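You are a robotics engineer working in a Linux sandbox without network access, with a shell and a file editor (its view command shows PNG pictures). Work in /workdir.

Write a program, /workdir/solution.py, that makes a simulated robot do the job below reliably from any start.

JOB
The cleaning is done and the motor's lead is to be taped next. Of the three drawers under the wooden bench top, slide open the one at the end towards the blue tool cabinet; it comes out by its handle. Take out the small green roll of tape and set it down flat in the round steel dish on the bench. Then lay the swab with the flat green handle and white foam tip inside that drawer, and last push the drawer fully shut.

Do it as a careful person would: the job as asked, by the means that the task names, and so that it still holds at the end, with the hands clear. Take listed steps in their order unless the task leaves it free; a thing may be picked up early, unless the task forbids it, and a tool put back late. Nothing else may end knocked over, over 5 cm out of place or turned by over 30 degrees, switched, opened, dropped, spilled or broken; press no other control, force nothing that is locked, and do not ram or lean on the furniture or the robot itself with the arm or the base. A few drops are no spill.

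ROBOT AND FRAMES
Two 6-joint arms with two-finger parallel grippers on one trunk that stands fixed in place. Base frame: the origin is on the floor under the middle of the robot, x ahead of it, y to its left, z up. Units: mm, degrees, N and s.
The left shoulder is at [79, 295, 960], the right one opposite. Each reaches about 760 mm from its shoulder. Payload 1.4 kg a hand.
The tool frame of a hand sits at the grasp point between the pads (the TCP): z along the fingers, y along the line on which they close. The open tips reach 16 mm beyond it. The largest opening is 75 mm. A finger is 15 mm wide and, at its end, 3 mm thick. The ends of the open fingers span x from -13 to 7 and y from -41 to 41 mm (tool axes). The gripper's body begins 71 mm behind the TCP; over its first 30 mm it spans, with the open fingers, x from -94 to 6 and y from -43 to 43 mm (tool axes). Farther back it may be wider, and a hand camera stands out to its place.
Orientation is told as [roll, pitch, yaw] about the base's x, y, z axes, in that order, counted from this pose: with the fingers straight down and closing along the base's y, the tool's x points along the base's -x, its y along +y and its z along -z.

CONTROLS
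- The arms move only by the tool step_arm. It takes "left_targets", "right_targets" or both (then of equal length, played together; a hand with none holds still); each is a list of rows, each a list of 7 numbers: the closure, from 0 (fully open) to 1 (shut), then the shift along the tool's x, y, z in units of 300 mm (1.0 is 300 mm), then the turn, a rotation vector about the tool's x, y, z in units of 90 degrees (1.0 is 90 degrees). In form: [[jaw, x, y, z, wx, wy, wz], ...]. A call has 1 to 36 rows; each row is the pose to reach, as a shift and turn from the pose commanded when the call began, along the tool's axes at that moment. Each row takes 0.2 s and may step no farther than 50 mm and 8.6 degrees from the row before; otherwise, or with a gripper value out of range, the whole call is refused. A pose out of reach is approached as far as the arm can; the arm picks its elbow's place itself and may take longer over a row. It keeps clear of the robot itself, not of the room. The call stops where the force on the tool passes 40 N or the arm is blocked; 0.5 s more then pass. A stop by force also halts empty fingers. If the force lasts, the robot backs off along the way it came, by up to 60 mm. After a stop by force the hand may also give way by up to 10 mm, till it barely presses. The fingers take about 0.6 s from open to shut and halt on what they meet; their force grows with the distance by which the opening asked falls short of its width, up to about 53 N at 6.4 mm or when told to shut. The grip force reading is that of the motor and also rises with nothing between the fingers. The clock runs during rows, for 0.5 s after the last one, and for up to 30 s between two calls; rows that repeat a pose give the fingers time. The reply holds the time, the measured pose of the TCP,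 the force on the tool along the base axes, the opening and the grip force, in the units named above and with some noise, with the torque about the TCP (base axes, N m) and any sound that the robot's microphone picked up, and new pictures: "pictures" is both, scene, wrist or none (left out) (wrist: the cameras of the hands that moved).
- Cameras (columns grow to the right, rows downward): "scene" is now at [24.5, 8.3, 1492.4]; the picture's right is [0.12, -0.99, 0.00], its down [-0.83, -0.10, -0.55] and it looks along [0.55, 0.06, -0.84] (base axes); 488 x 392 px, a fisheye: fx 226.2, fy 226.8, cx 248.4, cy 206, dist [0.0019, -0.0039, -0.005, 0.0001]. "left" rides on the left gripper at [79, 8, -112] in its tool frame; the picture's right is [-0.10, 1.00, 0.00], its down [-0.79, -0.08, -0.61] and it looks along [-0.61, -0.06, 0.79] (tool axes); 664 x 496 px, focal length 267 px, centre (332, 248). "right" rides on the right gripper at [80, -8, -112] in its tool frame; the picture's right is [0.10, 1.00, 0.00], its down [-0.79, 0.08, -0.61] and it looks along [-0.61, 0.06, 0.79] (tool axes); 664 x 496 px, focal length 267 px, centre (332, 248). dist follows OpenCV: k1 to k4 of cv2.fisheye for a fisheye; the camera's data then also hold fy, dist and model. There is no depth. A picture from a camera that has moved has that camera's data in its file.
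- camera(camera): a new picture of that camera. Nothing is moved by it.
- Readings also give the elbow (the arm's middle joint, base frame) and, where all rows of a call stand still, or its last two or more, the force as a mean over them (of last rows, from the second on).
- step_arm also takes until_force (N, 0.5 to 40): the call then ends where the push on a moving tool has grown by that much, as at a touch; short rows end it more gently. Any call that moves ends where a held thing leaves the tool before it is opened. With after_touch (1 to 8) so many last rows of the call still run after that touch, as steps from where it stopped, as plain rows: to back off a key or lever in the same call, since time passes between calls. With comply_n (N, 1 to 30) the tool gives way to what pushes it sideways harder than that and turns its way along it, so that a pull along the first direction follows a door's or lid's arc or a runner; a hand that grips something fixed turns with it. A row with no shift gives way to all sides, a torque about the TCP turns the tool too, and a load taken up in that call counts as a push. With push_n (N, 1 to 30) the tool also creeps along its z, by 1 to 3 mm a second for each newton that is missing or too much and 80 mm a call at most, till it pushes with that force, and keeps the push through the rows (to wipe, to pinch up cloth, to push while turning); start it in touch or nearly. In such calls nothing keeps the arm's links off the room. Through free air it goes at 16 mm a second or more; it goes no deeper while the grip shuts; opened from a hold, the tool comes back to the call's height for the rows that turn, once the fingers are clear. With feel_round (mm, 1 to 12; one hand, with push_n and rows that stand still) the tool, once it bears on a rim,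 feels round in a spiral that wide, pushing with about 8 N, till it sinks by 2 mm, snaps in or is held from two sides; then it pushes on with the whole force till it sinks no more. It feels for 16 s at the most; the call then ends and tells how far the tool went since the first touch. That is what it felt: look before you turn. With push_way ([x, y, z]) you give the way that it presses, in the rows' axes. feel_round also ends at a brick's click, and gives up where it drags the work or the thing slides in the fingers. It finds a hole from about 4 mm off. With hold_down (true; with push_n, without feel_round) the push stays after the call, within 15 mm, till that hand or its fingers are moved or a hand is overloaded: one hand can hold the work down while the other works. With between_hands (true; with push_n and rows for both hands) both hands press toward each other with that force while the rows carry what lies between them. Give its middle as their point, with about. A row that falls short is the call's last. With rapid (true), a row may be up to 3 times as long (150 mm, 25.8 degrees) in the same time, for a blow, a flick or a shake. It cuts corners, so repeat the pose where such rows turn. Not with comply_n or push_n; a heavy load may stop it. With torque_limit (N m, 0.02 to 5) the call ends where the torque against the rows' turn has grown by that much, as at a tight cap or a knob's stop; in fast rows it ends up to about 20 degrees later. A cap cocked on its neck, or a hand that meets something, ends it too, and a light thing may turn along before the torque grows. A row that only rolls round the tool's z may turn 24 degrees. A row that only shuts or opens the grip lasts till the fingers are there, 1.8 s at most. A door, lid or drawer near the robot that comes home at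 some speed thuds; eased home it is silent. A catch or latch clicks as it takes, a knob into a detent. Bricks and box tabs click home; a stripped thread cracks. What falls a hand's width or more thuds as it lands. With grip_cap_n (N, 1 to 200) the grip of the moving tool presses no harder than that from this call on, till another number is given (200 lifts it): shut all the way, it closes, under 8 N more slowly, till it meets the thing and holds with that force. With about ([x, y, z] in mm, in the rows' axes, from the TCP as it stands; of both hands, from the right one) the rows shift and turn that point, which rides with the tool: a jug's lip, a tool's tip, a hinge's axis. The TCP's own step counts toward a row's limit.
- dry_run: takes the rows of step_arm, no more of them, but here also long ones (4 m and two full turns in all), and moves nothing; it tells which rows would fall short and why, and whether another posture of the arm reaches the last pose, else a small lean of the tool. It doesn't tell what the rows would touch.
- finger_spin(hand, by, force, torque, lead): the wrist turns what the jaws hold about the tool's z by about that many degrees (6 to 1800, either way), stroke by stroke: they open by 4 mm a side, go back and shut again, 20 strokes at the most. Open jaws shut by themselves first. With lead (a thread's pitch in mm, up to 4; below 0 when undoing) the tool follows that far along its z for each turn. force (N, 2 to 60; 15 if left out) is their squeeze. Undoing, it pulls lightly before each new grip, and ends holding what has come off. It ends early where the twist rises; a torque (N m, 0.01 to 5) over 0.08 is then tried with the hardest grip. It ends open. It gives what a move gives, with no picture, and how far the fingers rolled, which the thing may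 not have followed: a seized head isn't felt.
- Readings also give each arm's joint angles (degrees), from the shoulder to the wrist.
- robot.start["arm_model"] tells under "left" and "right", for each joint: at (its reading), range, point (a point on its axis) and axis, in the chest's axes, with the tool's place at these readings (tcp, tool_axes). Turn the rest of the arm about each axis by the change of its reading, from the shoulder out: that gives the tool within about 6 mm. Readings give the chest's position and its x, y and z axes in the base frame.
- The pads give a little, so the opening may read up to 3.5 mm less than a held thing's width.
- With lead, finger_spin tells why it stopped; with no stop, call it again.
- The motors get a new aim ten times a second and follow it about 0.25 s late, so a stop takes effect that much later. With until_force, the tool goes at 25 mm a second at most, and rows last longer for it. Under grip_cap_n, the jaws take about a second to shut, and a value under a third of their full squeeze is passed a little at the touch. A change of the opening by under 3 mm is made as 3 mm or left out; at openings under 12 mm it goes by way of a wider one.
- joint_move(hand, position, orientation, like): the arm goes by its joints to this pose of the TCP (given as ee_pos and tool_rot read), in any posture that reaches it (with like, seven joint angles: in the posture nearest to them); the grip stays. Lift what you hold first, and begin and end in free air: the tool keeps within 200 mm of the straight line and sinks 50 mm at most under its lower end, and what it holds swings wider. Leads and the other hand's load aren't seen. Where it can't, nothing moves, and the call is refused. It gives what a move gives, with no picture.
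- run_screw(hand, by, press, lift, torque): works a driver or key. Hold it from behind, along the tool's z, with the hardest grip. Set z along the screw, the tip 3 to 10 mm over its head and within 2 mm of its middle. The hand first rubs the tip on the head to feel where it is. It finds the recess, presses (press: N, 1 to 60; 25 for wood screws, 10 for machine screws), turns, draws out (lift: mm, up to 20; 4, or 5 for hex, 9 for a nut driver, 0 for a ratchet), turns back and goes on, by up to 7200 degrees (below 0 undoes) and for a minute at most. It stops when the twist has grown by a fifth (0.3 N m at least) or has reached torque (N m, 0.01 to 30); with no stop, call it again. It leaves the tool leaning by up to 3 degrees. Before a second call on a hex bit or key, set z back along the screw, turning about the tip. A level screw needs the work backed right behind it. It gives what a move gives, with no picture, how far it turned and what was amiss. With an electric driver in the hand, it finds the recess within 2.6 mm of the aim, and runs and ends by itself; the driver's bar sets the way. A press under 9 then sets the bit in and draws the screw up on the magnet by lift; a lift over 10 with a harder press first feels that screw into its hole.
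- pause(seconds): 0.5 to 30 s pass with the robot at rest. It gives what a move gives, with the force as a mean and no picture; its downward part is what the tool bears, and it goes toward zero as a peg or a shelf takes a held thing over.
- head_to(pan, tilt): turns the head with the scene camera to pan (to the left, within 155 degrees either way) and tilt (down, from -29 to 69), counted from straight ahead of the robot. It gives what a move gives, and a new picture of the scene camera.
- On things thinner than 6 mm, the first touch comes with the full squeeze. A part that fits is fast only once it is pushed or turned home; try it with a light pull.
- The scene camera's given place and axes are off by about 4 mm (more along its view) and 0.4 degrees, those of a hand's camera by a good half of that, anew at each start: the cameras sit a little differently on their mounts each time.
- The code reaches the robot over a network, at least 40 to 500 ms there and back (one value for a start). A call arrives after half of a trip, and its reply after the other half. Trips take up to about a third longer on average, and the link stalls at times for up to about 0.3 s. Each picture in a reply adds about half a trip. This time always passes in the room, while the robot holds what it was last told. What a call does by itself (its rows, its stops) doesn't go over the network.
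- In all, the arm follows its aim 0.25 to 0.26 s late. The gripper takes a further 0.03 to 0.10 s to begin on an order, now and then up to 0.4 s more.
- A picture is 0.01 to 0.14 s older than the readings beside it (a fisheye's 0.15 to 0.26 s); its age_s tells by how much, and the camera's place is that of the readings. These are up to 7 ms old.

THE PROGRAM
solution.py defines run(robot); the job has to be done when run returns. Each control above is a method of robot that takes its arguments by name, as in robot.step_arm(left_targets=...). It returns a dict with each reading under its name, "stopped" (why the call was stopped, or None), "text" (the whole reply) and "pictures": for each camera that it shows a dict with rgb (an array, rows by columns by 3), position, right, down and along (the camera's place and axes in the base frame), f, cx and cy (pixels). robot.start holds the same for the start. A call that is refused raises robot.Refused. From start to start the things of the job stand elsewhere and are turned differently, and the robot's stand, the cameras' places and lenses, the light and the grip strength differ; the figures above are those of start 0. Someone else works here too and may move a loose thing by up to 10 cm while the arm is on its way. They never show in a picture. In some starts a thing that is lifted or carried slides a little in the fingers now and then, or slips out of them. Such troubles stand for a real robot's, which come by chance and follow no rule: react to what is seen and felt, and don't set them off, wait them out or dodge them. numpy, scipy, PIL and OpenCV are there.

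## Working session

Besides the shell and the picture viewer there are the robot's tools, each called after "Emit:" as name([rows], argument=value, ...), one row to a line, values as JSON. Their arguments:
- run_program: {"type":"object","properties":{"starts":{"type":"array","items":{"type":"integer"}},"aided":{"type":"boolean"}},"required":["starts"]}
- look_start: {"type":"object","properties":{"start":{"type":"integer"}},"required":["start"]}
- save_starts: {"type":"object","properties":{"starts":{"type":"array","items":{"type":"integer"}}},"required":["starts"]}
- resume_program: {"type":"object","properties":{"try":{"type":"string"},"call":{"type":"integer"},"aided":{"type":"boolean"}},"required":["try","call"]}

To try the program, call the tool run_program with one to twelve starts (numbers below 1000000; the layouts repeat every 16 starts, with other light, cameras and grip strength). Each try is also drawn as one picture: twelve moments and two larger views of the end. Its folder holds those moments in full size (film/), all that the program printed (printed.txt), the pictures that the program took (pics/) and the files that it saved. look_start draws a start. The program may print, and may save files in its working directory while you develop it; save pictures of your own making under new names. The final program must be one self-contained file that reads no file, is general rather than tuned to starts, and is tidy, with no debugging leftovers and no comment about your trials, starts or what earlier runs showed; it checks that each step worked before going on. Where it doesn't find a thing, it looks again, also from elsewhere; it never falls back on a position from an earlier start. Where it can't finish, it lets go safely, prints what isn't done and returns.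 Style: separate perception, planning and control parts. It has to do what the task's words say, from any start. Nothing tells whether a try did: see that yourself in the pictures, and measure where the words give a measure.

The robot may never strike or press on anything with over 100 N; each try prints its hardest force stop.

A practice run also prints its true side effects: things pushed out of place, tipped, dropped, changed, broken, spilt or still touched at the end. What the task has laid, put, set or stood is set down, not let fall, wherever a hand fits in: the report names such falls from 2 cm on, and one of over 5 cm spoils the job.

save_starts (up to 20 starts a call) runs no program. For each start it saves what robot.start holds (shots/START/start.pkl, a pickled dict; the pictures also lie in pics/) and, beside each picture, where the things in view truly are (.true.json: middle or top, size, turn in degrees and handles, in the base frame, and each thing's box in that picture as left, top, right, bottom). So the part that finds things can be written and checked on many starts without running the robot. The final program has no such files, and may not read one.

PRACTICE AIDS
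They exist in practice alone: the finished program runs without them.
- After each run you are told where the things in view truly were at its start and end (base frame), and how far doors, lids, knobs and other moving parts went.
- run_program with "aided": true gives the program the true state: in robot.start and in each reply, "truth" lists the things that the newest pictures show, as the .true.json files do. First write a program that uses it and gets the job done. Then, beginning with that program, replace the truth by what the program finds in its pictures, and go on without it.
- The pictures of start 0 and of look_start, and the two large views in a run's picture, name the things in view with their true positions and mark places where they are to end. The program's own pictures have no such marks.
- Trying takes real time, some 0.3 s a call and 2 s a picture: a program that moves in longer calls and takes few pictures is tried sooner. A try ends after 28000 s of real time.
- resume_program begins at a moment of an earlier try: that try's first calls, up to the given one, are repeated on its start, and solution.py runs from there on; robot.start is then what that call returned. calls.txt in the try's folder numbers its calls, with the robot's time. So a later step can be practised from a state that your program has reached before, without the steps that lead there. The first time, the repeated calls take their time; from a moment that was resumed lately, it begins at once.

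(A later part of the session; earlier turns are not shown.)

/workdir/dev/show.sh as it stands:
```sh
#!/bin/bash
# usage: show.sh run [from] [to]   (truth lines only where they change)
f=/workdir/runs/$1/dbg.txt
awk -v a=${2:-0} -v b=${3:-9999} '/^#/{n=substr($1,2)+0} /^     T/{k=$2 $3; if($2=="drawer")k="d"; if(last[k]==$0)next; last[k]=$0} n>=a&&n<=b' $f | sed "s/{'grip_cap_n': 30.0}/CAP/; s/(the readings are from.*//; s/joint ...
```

```bash
cd /workdir; for r in 41 43 44 45 46 49; do echo == $r; dev/show.sh 013_start$r | grep -B3 -A1 "^OFFSET\|^LOWERED\|LYING" | grep -v "     T\|   fit\|^--\|camera" | cut -c1-90; done | head -170
```

```text
== 41
#36 t=95.5 r n=1 p=[591.7 -220.3 683.8] F=[1.2 0.0 6.1] o=74.8 g=0.0   
#37 t=96.7 r n=2 p=[591.9 -222.1 683.2] F=[-3.6 0.9 9.6] o=74.8 g=0.1   
OFFSET -2.86 [ 0.2 -1.5  5.2]
#38 t=98.8 r n=3 p=[592.6 -222.4 683.3] F=[-5.2 0.6 8.4] o=59.5 g=26.5 CAP  
#45 t=116.9 r n=2 p=[578.1 131.4 834.5] F=[-3.5 -2.7 3.9] o=59.2 g=25.7   
LOWERED 12.88
#46 t=118.0 r n=2 p=[579.3 131.1 835.9] F=[-4.1 -3.5 -0.4] o=59.2 g=26.4   
#60 t=156.1 l n=1 p=[570.6 119.2 826.5] F=[0.9 0.2 3.0] o=75.1 g=0.0   
#61 t=157.2 l n=1 p=[572.6 120.9 825.8] F=[1.8 -1.3 3.2] o=75.1 g=0.1   
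#62 t=158.1 l n=1 p=[574.6 117.4 825.0] F=[-9.4 4.0 6.9] o=75.1 g=0.1   
OFFSET 2.87 [3.6 2.4 8.8]
#63 t=160.2 l n=3 p=[579.0 115.1 825.8] F=[-5.4 1.9 4.3] o=61.2 g=26.3 CAP  
#76 t=181.8 l n=1 p=[728.6 155.6 831.5] F=[12.0 -3.9 1.5] o=61.2 g=25.6   
LOWERED -1.51
#77 t=182.9 l n=2 p=[729.7 157.2 836.5] F=[1.5 -0.7 -0.2] o=61.2 g=26.0   
   LYING [ 2.  -2.9 14.1] 1.84
#82 t=197.7 l n=36 p=[-105.2 565.1 997.7] F=[-3.0 5.6 2.3] o=73.1 g=0.1   
#92 t=229.6 l n=2 p=[524.0 233.3 818.6] F=[8.3 -1.0 4.6] o=35.0 g=0.1   
#93 t=230.5 l n=1 p=[523.9 236.1 817.7] F=[-5.7 0.0 4.5] o=35.0 g=0.0   
#94 t=231.7 l n=2 p=[523.6 233.2 817.1] F=[-5.2 0.7 8.3] o=35.0 g=0.1   
OFFSET -1.57 [1.3 0.8 9.3]
#95 t=234.0 l n=3 p=[526.8 237.5 816.5] F=[-5.6 0.4 7.0] o=11.2 g=25.8 CAP  
#103 t=253.4 l n=1 p=[474.1 410.8 816.3] F=[-0.4 -1.0 6.5] o=11.2 g=31.3   
#104 t=254.6 l n=2 p=[475.0 408.8 815.4] F=[-1.7 0.4 9.7] o=11.2 g=31.7   
LOWERED -3.27
#105 t=255.7 l n=2 p=[474.9 408.9 817.4] F=[2.4 1.3 0.1] o=11.2 g=32.4   
#118 t=292.4 l n=1 p=[473.9 405.7 814.8] F=[0.1 -0.6 4.0] o=36.0 g=0.1   
#119 t=293.4 l n=1 p=[475.1 403.3 814.3] F=[5.9 2.4 7.2] o=36.0 g=0.1   
#120 t=294.5 l n=2 p=[474.1 405.6 813.8] F=[5.3 0.7 10.3] o=36.0 g=0.0   
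OFFSET -1.55 [-0.5 -1.5  9.5]
#121 t=297.4 l n=3 p=[474.2 405.9 813.8] F=[-6.1 -1.7 8.2] o=11.2 g=31.8 CAP  
#130 t=316.9 l n=1 p=[512.9 192.6 816.1] F=[1.7 0.3 6.5] o=11.2 g=28.9   
#131 t=317.8 l n=1 p=[512.9 190.7 816.0] F=[4.0 0.7 8.8] o=11.2 g=28.6   
LOWERED -1.0
#132 t=318.9 l n=2 p=[512.3 191.9 817.7] F=[-1.4 0.0 0.5] o=11.2 g=29.7   
#146 t=357.9 r n=1 p=[515.6 195.4 820.0] F=[-9.7 -9.7 2.8] o=35.4 g=0.0   
#147 t=358.8 r n=1 p=[516.8 196.9 820.0] F=[-2.4 -1.3 3.8] o=35.4 g=0.0   
#148 t=359.7 r n=1 p=[517.7 198.0 819.2] F=[-11.6 -11.4 5.6] o=35.4 g=0.1   
OFFSET -1.06 [3.  0.4 8.8]
#149 t=362.3 r n=3 p=[521.9 199.4 819.7] F=[3.9 2.7 2.5] o=11.2 g=25.7 CAP  
#158 t=381.0 r n=1 p=[630.4 -290.4 692.8] F=[-7.2 -1.9 4.8] o=11.2 g=26.3   
LOWERED 0.95
#159 t=381.9 r n=1 p=[632.1 -290.7 694.9] F=[-0.7 -0.1 0.1] o=11.2 g=25.8   
== 43
#35 t=89.0 r n=2 p=[291.5 49.5 686.6] F=[-3.5 -5.5 2.5] o=75.0 g=0.1   
#36 t=89.9 r n=2 p=[293.2 48.3 685.6] F=[-3.5 -5.4 6.7] o=75.0 g=0.1   
#37 t=90.9 r n=2 p=[293.8 48.6 685.2] F=[-0.2 0.8 7.5] o=75.0 g=0.1   
OFFSET -2.37 [0.  0.1 6.9]
#38 t=92.7 r n=3 p=[294.5 47.5 684.9] F=[-0.5 0.7 9.0] o=59.4 g=28.5 CAP  
#45 t=108.7 r n=1 p=[488.3 -151.5 832.9] F=[2.5 1.0 7.3] o=59.1 g=26.2   
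#46 t=109.4 r n=1 p=[488.4 -151.8 832.5] F=[0.8 1.8 9.7] o=59.1 g=26.4   
LOWERED 13.83
#47 t=110.6 r n=2 p=[487.5 -151.3 834.8] F=[4.9 1.9 0.4] o=59.1 g=26.5   
#63 t=148.5 r n=1 p=[481.8 -147.6 818.2] F=[-0.8 0.3 6.7] o=72.9 g=0.0   
#64 t=149.2 r n=1 p=[481.5 -146.0 817.9] F=[-3.5 -1.6 10.3] o=72.9 g=0.1   
#65 t=150.0 r n=1 p=[481.0 -145.9 817.2] F=[-5.1 -3.3 14.5] o=72.9 g=0.1   
OFFSET -0.36 [-1.7 -0.8  9.8]
#66 t=151.8 r n=3 p=[486.8 -144.0 817.9] F=[-3.2 -2.2 8.7] o=59.4 g=28.1 CAP  
#76 t=168.5 r n=2 p=[681.9 -149.2 825.2] F=[-4.9 0.0 5.1] o=59.4 g=28.1   
LOWERED 1.07
#77 t=169.5 r n=2 p=[683.5 -149.4 827.2] F=[6.4 1.6 1.1] o=59.4 g=28.2   
   LYING [ 3.2 -1.6 14.1] 0.94
#82 t=187.0 r n=36 p=[-109.9 -528.0 1004.4] F=[1.7 1.4 -0.2] o=73.2 g=0.0   
#98 t=250.1 r n=2 p=[620.1 -17.3 820.1] F=[1.7 1.5 3.4] o=35.4 g=0.2   
#99 t=251.1 r n=2 p=[621.0 -13.4 819.7] F=[-10.9 -5.9 2.4] o=35.4 g=0.1   
#100 t=252.1 r n=2 p=[622.5 -16.2 819.3] F=[-3.1 -1.7 5.7] o=35.1 g=0.0   
OFFSET 1.53 [ 3.1  2.4 12.7]
#101 t=254.2 r n=3 p=[627.3 -14.2 819.8] F=[-2.8 -0.5 4.3] o=11.1 g=26.2 CAP  
#111 t=270.0 r n=2 p=[434.1 94.5 693.6] F=[-1.6 -1.9 5.5] o=11.1 g=25.6   
LOWERED 3.51
#112 t=271.0 r n=2 p=[435.0 94.7 695.0] F=[0.2 1.2 -1.3] o=11.1 g=26.6   
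== 44
#33 t=87.3 r n=2 p=[346.8 130.6 689.9] F=[5.2 5.8 1.8] o=75.1 g=0.0   
#34 t=88.2 r n=1 p=[346.9 130.7 689.0] F=[-5.8 -8.0 4.9] o=75.1 g=0.0   
#35 t=89.2 r n=2 p=[348.5 129.4 688.1] F=[-6.1 -8.3 8.8] o=75.1 g=0.0   
OFFSET -1.2 [-3.9  3.4  8.5]
#36 t=91.2 r n=3 p=[346.7 127.1 687.6] F=[-4.4 -5.2 7.7] o=60.7 g=26.8 CAP  
#46 t=114.3 r n=1 p=[674.7 -135.6 831.4] F=[4.8 0.2 4.8] o=60.7 g=26.4   
LOWERED 1.57
#47 t=115.4 r n=2 p=[676.9 -135.4 833.3] F=[12.3 3.2 0.7] o=60.7 g=26.2   
   LYING [ 5.5  2.3 13.8] 0.73
#52 t=134.2 r n=36 p=[-122.0 -519.3 1002.3] F=[0.5 0.0 0.4] o=72.5 g=0.0   
#66 t=166.5 r n=1 p=[525.9 -112.0 820.1] F=[0.8 -1.2 1.7] o=37.6 g=0.1   
#67 t=167.5 r n=2 p=[527.0 -113.5 818.6] F=[-2.5 -1.1 5.2] o=37.4 g=0.0   
#68 t=168.6 r n=2 p=[526.5 -111.6 818.0] F=[-2.4 -1.9 11.4] o=37.3 g=0.0   
OFFSET -0.22 [-0.4 -1.2 12.6]
#69 t=170.8 r n=3 p=[533.3 -113.6 817.7] F=[-5.2 -2.9 7.8] o=11.0 g=25.8 CAP  
#78 t=188.6 r n=1 p=[434.6 152.8 694.0] F=[-4.9 -6.5 5.6] o=11.0 g=26.5   
LOWERED 9.59
#79 t=189.4 r n=1 p=[435.8 153.9 694.8] F=[5.3 7.4 -1.4] o=11.0 g=26.2   
== 45
#36 t=90.9 r n=2 p=[297.2 160.8 693.7] F=[3.7 6.7 3.0] o=75.0 g=0.0   
#37 t=91.9 r n=1 p=[294.6 161.6 693.1] F=[1.6 1.6 6.0] o=75.0 g=0.1   
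#38 t=93.0 r n=2 p=[294.9 161.9 692.7] F=[-3.6 -7.4 7.4] o=75.0 g=0.0   
OFFSET -1.19 [1.7 0.4 6.4]
#39 t=94.9 r n=3 p=[292.9 162.3 692.7] F=[-0.3 -2.7 7.0] o=60.2 g=28.8 CAP  
#52 t=119.5 r n=1 p=[626.2 -125.0 822.6] F=[2.0 -0.7 6.1] o=60.0 g=27.8   
LOWERED -4.98
#53 t=120.9 r n=2 p=[625.7 -124.7 824.2] F=[-13.6 -4.2 -0.3] o=60.0 g=27.8   
   LYING [ 2.3 -0.7 12.7] 2.26
#58 t=140.3 r n=34 p=[-122.8 -521.5 1006.3] F=[0.4 -2.7 2.1] o=73.0 g=0.0   
#67 t=169.7 r n=1 p=[449.3 -116.2 817.8] F=[-2.8 -1.7 3.2] o=37.0 g=0.0   
#68 t=170.7 r n=1 p=[450.3 -118.0 817.8] F=[-0.6 0.9 5.6] o=37.0 g=0.0   
#69 t=171.8 r n=2 p=[450.1 -117.9 817.6] F=[2.6 1.9 9.8] o=37.2 g=0.1   
OFFSET -4.43 [-1.6 -0.3  7.1]
#70 t=174.2 r n=3 p=[447.6 -117.5 817.0] F=[-2.3 0.1 8.9] o=11.2 g=26.7 CAP  
#78 t=189.9 r n=2 p=[324.6 148.9 691.2] F=[-5.2 -8.8 6.2] o=11.2 g=27.1   
LOWERED 6.57
#79 t=190.8 r n=1 p=[325.7 149.4 692.5] F=[-0.6 -1.2 0.8] o=11.2 g=27.2   
== 46
#35 t=87.3 r n=2 p=[315.9 87.0 690.0] F=[-3.8 -5.7 2.9] o=75.0 g=0.1   
#36 t=88.1 r n=1 p=[315.9 87.2 689.5] F=[-3.3 -5.4 6.9] o=75.0 g=0.0   
#37 t=89.2 r n=2 p=[315.7 87.1 688.6] F=[-2.0 -5.2 9.9] o=75.0 g=0.1   
OFFSET -3.35 [-2.8  2.2  6.1]
#38 t=91.2 r n=3 p=[313.0 85.2 688.2] F=[0.9 -1.8 10.4] o=59.7 g=27.2 CAP  
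#48 t=113.7 r n=2 p=[701.6 -153.5 829.3] F=[-12.7 -2.1 3.3] o=59.4 g=25.9   
LOWERED 0.65
#49 t=114.7 r n=2 p=[701.4 -154.3 830.9] F=[-9.2 -3.0 0.5] o=59.4 g=26.3   
   LYING [ 6.2  0.8 12.6] 1.22
#54 t=133.0 r n=34 p=[-121.4 -515.9 1002.3] F=[1.8 1.4 -1.5] o=73.3 g=0.1   
#63 t=161.4 r n=2 p=[534.9 -130.4 817.5] F=[-11.0 -4.5 0.9] o=35.5 g=0.0   
#64 t=162.5 r n=2 p=[535.9 -132.9 817.2] F=[-0.7 0.5 5.0] o=35.5 g=0.0   
#65 t=163.3 r n=1 p=[535.5 -131.1 816.7] F=[6.7 3.0 10.3] o=35.5 g=0.0   
OFFSET -3.48 [-1.1 -1.4  8. ]
#66 t=166.2 r n=3 p=[536.9 -130.5 816.6] F=[-5.1 -2.6 6.9] o=11.2 g=26.1 CAP  
#78 t=184.6 r n=2 p=[378.3 81.6 696.4] F=[-2.3 -2.9 6.7] o=10.9 g=28.3   
LOWERED 11.77
#79 t=185.8 r n=2 p=[380.1 81.9 697.9] F=[-0.3 -1.0 1.8] o=10.9 g=28.6   
== 49
#47 t=97.4 l n=1 p=[332.1 287.1 683.9] F=[2.0 -3.1 19.5] o=74.5 g=0.1   
OFFSET -5.83 [-3.7  1.1  4.1]
#48 t=99.4 l n=3 p=[328.4 288.3 683.2] F=[-0.3 -3.7 20.9] o=61.2 g=26.4 CAP  
#63 t=134.0 l n=2 p=[692.4 65.6 850.1] F=[-3.4 0.4 1.5] o=61.0 g=26.2   
#64 t=134.9 l n=1 p=[692.5 65.6 849.3] F=[0.7 -0.9 4.1] o=61.0 g=26.8   
LOWERED 1.34
#65 t=136.1 l n=2 p=[693.1 64.9 851.7] F=[0.4 -1.2 -0.9] o=61.0 g=26.5   
   LYING [ 2.   1.8 15.2] 2.44
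#70 t=154.8 l n=36 p=[-49.8 619.5 1040.2] F=[0.1 -2.5 -1.4] o=73.0 g=0.0   
#83 t=188.2 l n=2 p=[409.9 -25.7 820.7] F=[-1.3 1.3 2.5] o=35.1 g=0.1   
#84 t=189.2 l n=1 p=[411.0 -24.9 820.4] F=[6.3 -5.8 5.4] o=35.1 g=0.0   
#85 t=190.1 l n=1 p=[411.2 -24.4 819.4] F=[3.5 -3.1 8.4] o=34.9 g=0.1   
OFFSET -10.61 [-0.2  0.1  0.4]
#86 t=192.6 l n=3 p=[411.5 -27.1 819.4] F=[1.8 -1.6 7.3] o=11.2 g=27.7 CAP  
#97 t=212.9 l n=1 p=[329.1 319.7 680.6] F=[1.3 -0.5 13.4] o=11.2 g=26.5   
#98 t=214.0 l n=2 p=[329.7 318.1 680.0] F=[-3.7 1.3 16.2] o=11.2 g=27.0   
LOWERED -4.46
#99 t=215.0 l n=1 p=[329.4 318.6 682.6] F=[0.7 0.4 -0.3] o=11.2 g=26.7   
```

```bash
cd /workdir && ls && wc -l src/* dev/* 2>/dev/null | head -60 && cat dev/build.sh dev/show.sh && cat src/10_base.py
```

```text
dev
m0.png
m1.png
pics
runs
shots
solution.py
src
start0
v.png
v2.png
v_dish.png
v_handle.png
v_swab.png
v_tape.png
   292 src/10_base.py
   676 src/20_perception.py
   588 src/30_plan.py
   161 src/50_control.py
   421 src/60_job.py
    24 dev/a.txt
    24 dev/b.txt
   974 dev/bf.pkl
     2 dev/build.sh
    31 dev/c1.py
    39 dev/c2.py
    38 dev/cam.py
    25 dev/data.py
    17 dev/harness.py
    50 dev/ik.py
    39 dev/kin.py
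    10 dev/layouts.py
     5 dev/logs.py
    11 dev/mont.py
    99 dev/newfit.py
    24 dev/p1.py
    24 dev/p2.py
    24 dev/p3.py
    23 dev/p4.py
    14 dev/p5.py
    34 dev/p6.py
    12 dev/p7.py
     4 dev/show.sh
    48 dev/sim.py
  2141 dev/sol.py
    31 dev/spy.py
    57 dev/survey.py
    11 dev/t1.py
    11 dev/t2.py
    15 dev/t3.py
    20 dev/t4.py
    27 dev/t5.py
    22 dev/t6.py
    13 dev/t7.py
     8 dev/t8.py
    17 dev/t9.py
     1 dev/uv.pkl
    11 dev/vp.py
    35 dev/x0.py
    29 dev/x1.py
    38 dev/x2.py
    13 dev/x3.py
  6233 total
#!/bin/bash
cd /workdir; cat src/*.py dev/spy.py dev/harness.py > solution.py; (cat src/*.py; echo; echo 'def dbg(*a): pass'; echo 'PARKED={s:parked(s) for s in SIDES}') > dev/sol.py
#!/bin/bash
# usage: show.sh run [from] [to]   (truth lines only where they change)
f=/workdir/runs/$1/dbg.txt
awk -v a=${2:-0} -v b=${3:-9999} '/^#/{n=substr($1,2)+0} /^     T/{k=$2 $3; if($2=="drawer")k="d"; if(last[k]==$0)next; last[k]=$0} n>=a&&n<=b' $f | sed "s/{'grip_cap_n': 30.0}/CAP/; s/(the readings are from.*//; s/joint_move.*/joint_move/; s/, / /g; s/insulating //; s/steel parts //; s/foam //" | cut -c1-200
"""Open the bench drawer nearest the blue cabinet, put its green tape in the steel dish,
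lay the green swab in the drawer and shut it.

Parts: geometry, robot model, perception, planning, control and the job itself.
Lengths are in mm and angles in degrees, in the robot's base frame unless noted.
"""
from contextlib import suppress
from copy import copy
from dataclasses import dataclass, field, replace
from functools import cached_property
from itertools import product
from typing import Callable

import cv2
import numpy as np
from scipy import ndimage, optimize
from scipy.spatial.transform import Rotation

# ======================================================================================
# The furniture and the things of the job
# ======================================================================================
# Bench frame: the origin lies under the middle of the shut drawer's handle, u runs along
# the bench's front to the right of someone facing it, and v runs into the bench.

BENCH_TOP, BENCH_UNDERSIDE = 800.0, 760.0
BENCH_LENGTH, BENCH_DEPTH = 1400.0, 700.0
BENCH_EDGE = 20.0            # v of the top's front edge
BENCH_CLEAR_DEPTH = 440.0    # v beyond which tall equipment stands
DRAWER_PITCH = 421.0         # from one drawer's middle to the next
DRAWER_FRONT, DRAWER_PANEL = 36.5, 17.5
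DRAWER_HALF, DRAWER_INNER_HALF = 208.0, 196.0
DRAWER_BOTTOM, DRAWER_FLOOR, DRAWER_RIM = 625.0, 667.5, 756.0
BENCH_CLUTTER_HEIGHT, DRAWER_CLUTTER_HEIGHT, ROLL_HEIGHT = 32.0, 62.0, 28.0
HANDLE_Z, HANDLE_HALF, HANDLE_RADIUS = 705.0, 66.0, 5.5
LABEL_Z, LABEL_HALF, FRONT_LOW = 737.5, (41.0, 10.0), 659.5

TAPE_RADIUS, TAPE_CORE, TAPE_HEIGHT = 31.0, 20.0, 19.0
DISH_RADIUS, DISH_FLOOR_RADIUS, DISH_HEIGHT, DISH_FLOOR = 55.0, 49.0, 27.0, 2.0
SWAB_HALF, SWAB_NECK = 61.5, 31.5      # from its middle to its ends and to its foam tip
SWAB_WIDTH, SWAB_HEIGHT = 12.0, 10.0   # of its handle
FOAM_WIDTH, FOAM_HEIGHT = 20.0, 14.0

SIDES = ("left", "right")
UP = np.array([0.0, 0.0, 1.0])


class Setback(Exception):
    """A step did not work out."""


# ======================================================================================
# Geometry
# ======================================================================================

def unit(vector):
    vector = np.asarray(vector, float)
    return vector / np.linalg.norm(vector, axis=-1, keepdims=True)


def turn(axis, angle):
    """Rotation matrices about the x, y or z axis; angle may be an array."""
    angle = np.radians(np.asarray(angle, float))
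    i = "xyz".index(axis)
    j, k = (i + 1) % 3, (i + 2) % 3
    matrix = np.zeros(angle.shape + (3, 3))
    matrix[..., i, i] = 1
    matrix[..., j, j] = matrix[..., k, k] = np.cos(angle)
    matrix[..., k, j] = np.sin(angle)
    matrix[..., j, k] = -np.sin(angle)
    return matrix


def direction(heading):
    """The level unit vector with this heading."""
    return turn("z", heading)[..., 0]


def heading_of(vector):
    return np.degrees(np.arctan2(vector[..., 1], vector[..., 0]))


def wrap(angle, period=360.0):
    return (angle + period / 2) % period - period / 2


def rotation_vector(matrix):
    return Rotation.from_matrix(matrix).as_rotvec(degrees=True)


def rotation_matrix(vector):
    return Rotation.from_rotvec(vector, degrees=True).as_matrix()


FINGERS_DOWN = np.diag([-1.0, 1.0, -1.0])


def tool_axes(heading, tilt):
    """Fingers that close on a level line and lean from straight down towards the heading."""
    return turn("z", heading) @ turn("y", -np.asarray(tilt, float)) @ FINGERS_DOWN


@dataclass(frozen=True)
class Pose:
    position: np.ndarray
    axes: np.ndarray

    def shifted(self, shift):
        return Pose(self.position + shift, self.axes)

    def place(self, points):
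        """Points of this frame in the base frame."""
        return self.position + np.asarray(points, float) @ self.axes.T

    def relative_to(self, frame):
        return Pose((self.position - frame.position) @ frame.axes, frame.axes.T @ self.axes)

    def backed(self, distance):
        return self.shifted(-distance * self.axes[:, 2])

    def towards(self, other, fractions):
        """Positions and axes on the straight way to another pose."""
        fractions = np.asarray(fractions, float)[:, None]
        spin = rotation_vector(self.axes.T @ other.axes)
        return (self.position + fractions * (other.position - self.position),
                self.axes @ rotation_matrix(fractions * spin))

    def gap(self, other):
        """Distance and angle to another pose."""
        return (np.linalg.norm(other.position - self.position),
                np.linalg.norm(rotation_vector(self.axes.T @ other.axes)))


@dataclass(frozen=True)
class Bench:
    """Where the bench stands, told by the drawer of the job."""
    origin: np.ndarray
    heading: float      # of v
    end: int = 1        # the drawer is at the right (1) or the left (-1) end

    @property
    def axes(self):
        return turn("z", self.heading - 90.0)

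    @property
    def inward(self):
        return direction(self.heading)

    @property
    def span(self):
        """u of the top's left and right ends."""
        middle = -self.end * DRAWER_PITCH
        return middle - BENCH_LENGTH / 2, middle + BENCH_LENGTH / 2

    def to_base(self, points):
        return np.asarray(points, float) @ self.axes.T + self.origin

    def to_bench(self, points):
        return (np.asarray(points, float) - self.origin) @ self.axes

    def handle(self, opened):
        return self.to_base([0.0, -opened, HANDLE_Z])


# ======================================================================================
# Robot model
# ======================================================================================
# A posture is [azimuth, shoulder, elbow, wrist pitch, wrist yaw, roll], with the same
# senses for both arms.

SHOULDER = {"left": np.array([60.0, 300.0, 960.0]), "right": np.array([60.0, -300.0, 960.0])}
SHOULDER_OFFSET, UPPER_ARM, ELBOW_OFFSET, FOREARM, WRIST_LINK = 20.0, 264.0, 60.0, 245.0, 74.0
WRIST_TO_TCP = np.array([44.0, 0.0, 166.3])
POSTURE_MIN = np.array([-146.0, -86.0, 2.0, -86.0, -86.0, -116.0])
POSTURE_MAX = np.array([146.0, 116.0, 173.0, 86.0, 86.0, 116.0])
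FULL_OPENING, FINGERTIP = 75.0, 16.0
CAMERA_AT, CAMERA_AXIS = np.array([79.0, 0.0, -112.0]), np.array([-0.61, 0.0, 0.79])
PLATE = (np.array([-90.0, -445.0, 782.0]), np.array([176.0, 445.0, 872.0]))
MAST_AT, MAST_RADIUS, STAND_RADIUS = np.array([-30.0, 0.0]), 45.0, 70.0


def arm_frames(side, postures):
    """Joint centres, TCP and tool axes for postures (N, 6)."""
    azimuth, shoulder, elbow, pitch, yaw, roll = np.atleast_2d(postures).T
    radial = direction(azimuth)

    def along(angle):
        angle = np.radians(angle)[:, None]
        return np.sin(angle) * radial + np.cos(angle) * UP

    lean = shoulder + elbow + pitch
    joints = {"shoulder": SHOULDER[side] + SHOULDER_OFFSET * radial}
    joints["elbow"] = joints["shoulder"] + UPPER_ARM * along(shoulder)
    joints["crook"] = joints["elbow"] + ELBOW_OFFSET * along(shoulder + elbow - 90)
    joints["pitch"] = joints["crook"] + FOREARM * along(shoulder + elbow)
    joints["wrist"] = joints["pitch"] + WRIST_LINK * along(lean)
    joints["motor"] = joints["wrist"] + 55.0 * along(lean - 90)
    axes = turn("z", azimuth) @ turn("y", lean) @ turn("x", -yaw) @ turn("z", roll)
    return joints, joints["wrist"] + axes @ WRIST_TO_TCP, axes


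def pose_at(side, posture):
    _, positions, axes = arm_frames(side, posture)
    return Pose(positions[0], axes[0])


def solve_postures(side, positions, axes):
    """Postures for TCP poses, and the room left to the limits (below 0: out of reach)."""
    positions = np.atleast_2d(positions)
    axes = np.broadcast_to(axes, (len(positions), 3, 3))
    wrist = positions - axes @ WRIST_TO_TCP - SHOULDER[side]
    azimuth = heading_of(wrist)
    local = turn("z", -azimuth) @ axes
    yaw = np.degrees(np.arcsin(np.clip(local[:, 1, 2], -1, 1)))
    lean = np.degrees(np.arctan2(local[:, 0, 2], local[:, 2, 2]))
    rest = turn("x", yaw) @ turn("y", -lean) @ local
    roll = heading_of(rest[:, :, 0])
    out = (np.hypot(wrist[:, 0], wrist[:, 1]) - SHOULDER_OFFSET
           - WRIST_LINK * np.sin(np.radians(lean)))
    up = wrist[:, 2] - WRIST_LINK * np.cos(np.radians(lean))
    span, lower = np.hypot(out, up), np.hypot(FOREARM, ELBOW_OFFSET)
    bend = np.arccos(np.clip((span**2 - UPPER_ARM**2 - lower**2) / (2 * UPPER_ARM * lower), -1, 1))
    shoulder = np.degrees(np.arctan2(out, up)
                          - np.arctan2(lower * np.sin(bend), UPPER_ARM + lower * np.cos(bend)))
    elbow = np.degrees(bend + np.arctan2(ELBOW_OFFSET, FOREARM))
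    postures = np.stack([azimuth, shoulder, elbow, wrap(lean - shoulder - elbow), yaw, roll], 1)
    to_limits = np.minimum(postures - POSTURE_MIN, POSTURE_MAX - postures).min(1)
    return postures, np.minimum(2.0 * to_limits, UPPER_ARM + lower - span)


def posture_for(side, pose):
    return solve_postures(side, pose.position, pose.axes)[0][0]


def room_at(side, pose):
    return solve_postures(side, pose.position, pose.axes)[1][0]


def bounded(postures):
    """Within the joints' ranges, and with the elbow not quite straight."""
    least = POSTURE_MIN - 1
    least[2] = 21.0
    return np.clip(postures, least, POSTURE_MAX + 1)


def finger_balls(opening):
    """Balls (x, y, z, radius) in the tool frame along the edges of both fingers."""
    balls = []
    for rise in (2, 7, 13, 19, 26, 34, 44, 58, 74):
        thickness = 3.0 + 0.28 * rise
        radius = 1.5 + 0.04 * rise
        front, back = 6.0 - radius, -5.0 - 0.9 * rise + radius
        outline = ((front, radius), (front, thickness - radius), (back, radius),
                   ((front + back) / 2, 0.7 * thickness - radius))
        balls += [(x, sign * (opening / 2 + y), FINGERTIP - rise, radius)
                  for x, y in outline for sign in (-1, 1)]
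    return np.array(balls)


def hand_balls(side):
    """Balls in the tool frame for the gripper's body and its camera."""
    camera_y = 8.0 if side == "left" else -8.0
    balls = [(x, y, -86.0, 18.0) for x in (-78, -44, -10) for y in (-32, 0, 32)]
    balls += [(-44.0, 0.0, z, 34.0) for z in (-112, -138)]
    balls += [(x, camera_y, -122.0, 11.0) for x in (5, 25, 45, 62)]
    balls += [(80.0, camera_y, -114.0, 17.0)]
    return np.array(balls)


def arm_balls(joints):
    """Centres (N, M, 3) and radii of balls along the links; the upper arm comes first."""
    links = (("shoulder", "elbow", 6, 38.0), ("crook", "pitch", 7, 34.0),
             ("pitch", "motor", 2, 40.0), ("wrist", "motor", 2, 34.0))
    centres, radii = [], []
    for start, end, count, radius in links:
        share = np.linspace(0, 1, count)[:, None]
        centres.append(joints[start][:, None] * (1 - share) + joints[end][:, None] * share)
        radii += [radius] * count
    return np.concatenate(centres, 1), np.array(radii)


def place_balls(balls, positions, axes):
    return positions[:, None] + balls[:, :3] @ np.swapaxes(axes, 1, 2), balls[:, 3]


def body_balls(side, posture, opening=FULL_OPENING):
    """All balls of one arm in one posture."""
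    joints, position, axes = arm_frames(side, posture)
    links, link_radii = arm_balls(joints)
    tool = np.vstack([hand_balls(side), finger_balls(opening)])
    hand, hand_radii = place_balls(tool, position, axes)
    return np.vstack([links[0], hand[0]]), np.concatenate([link_radii, hand_radii])
```

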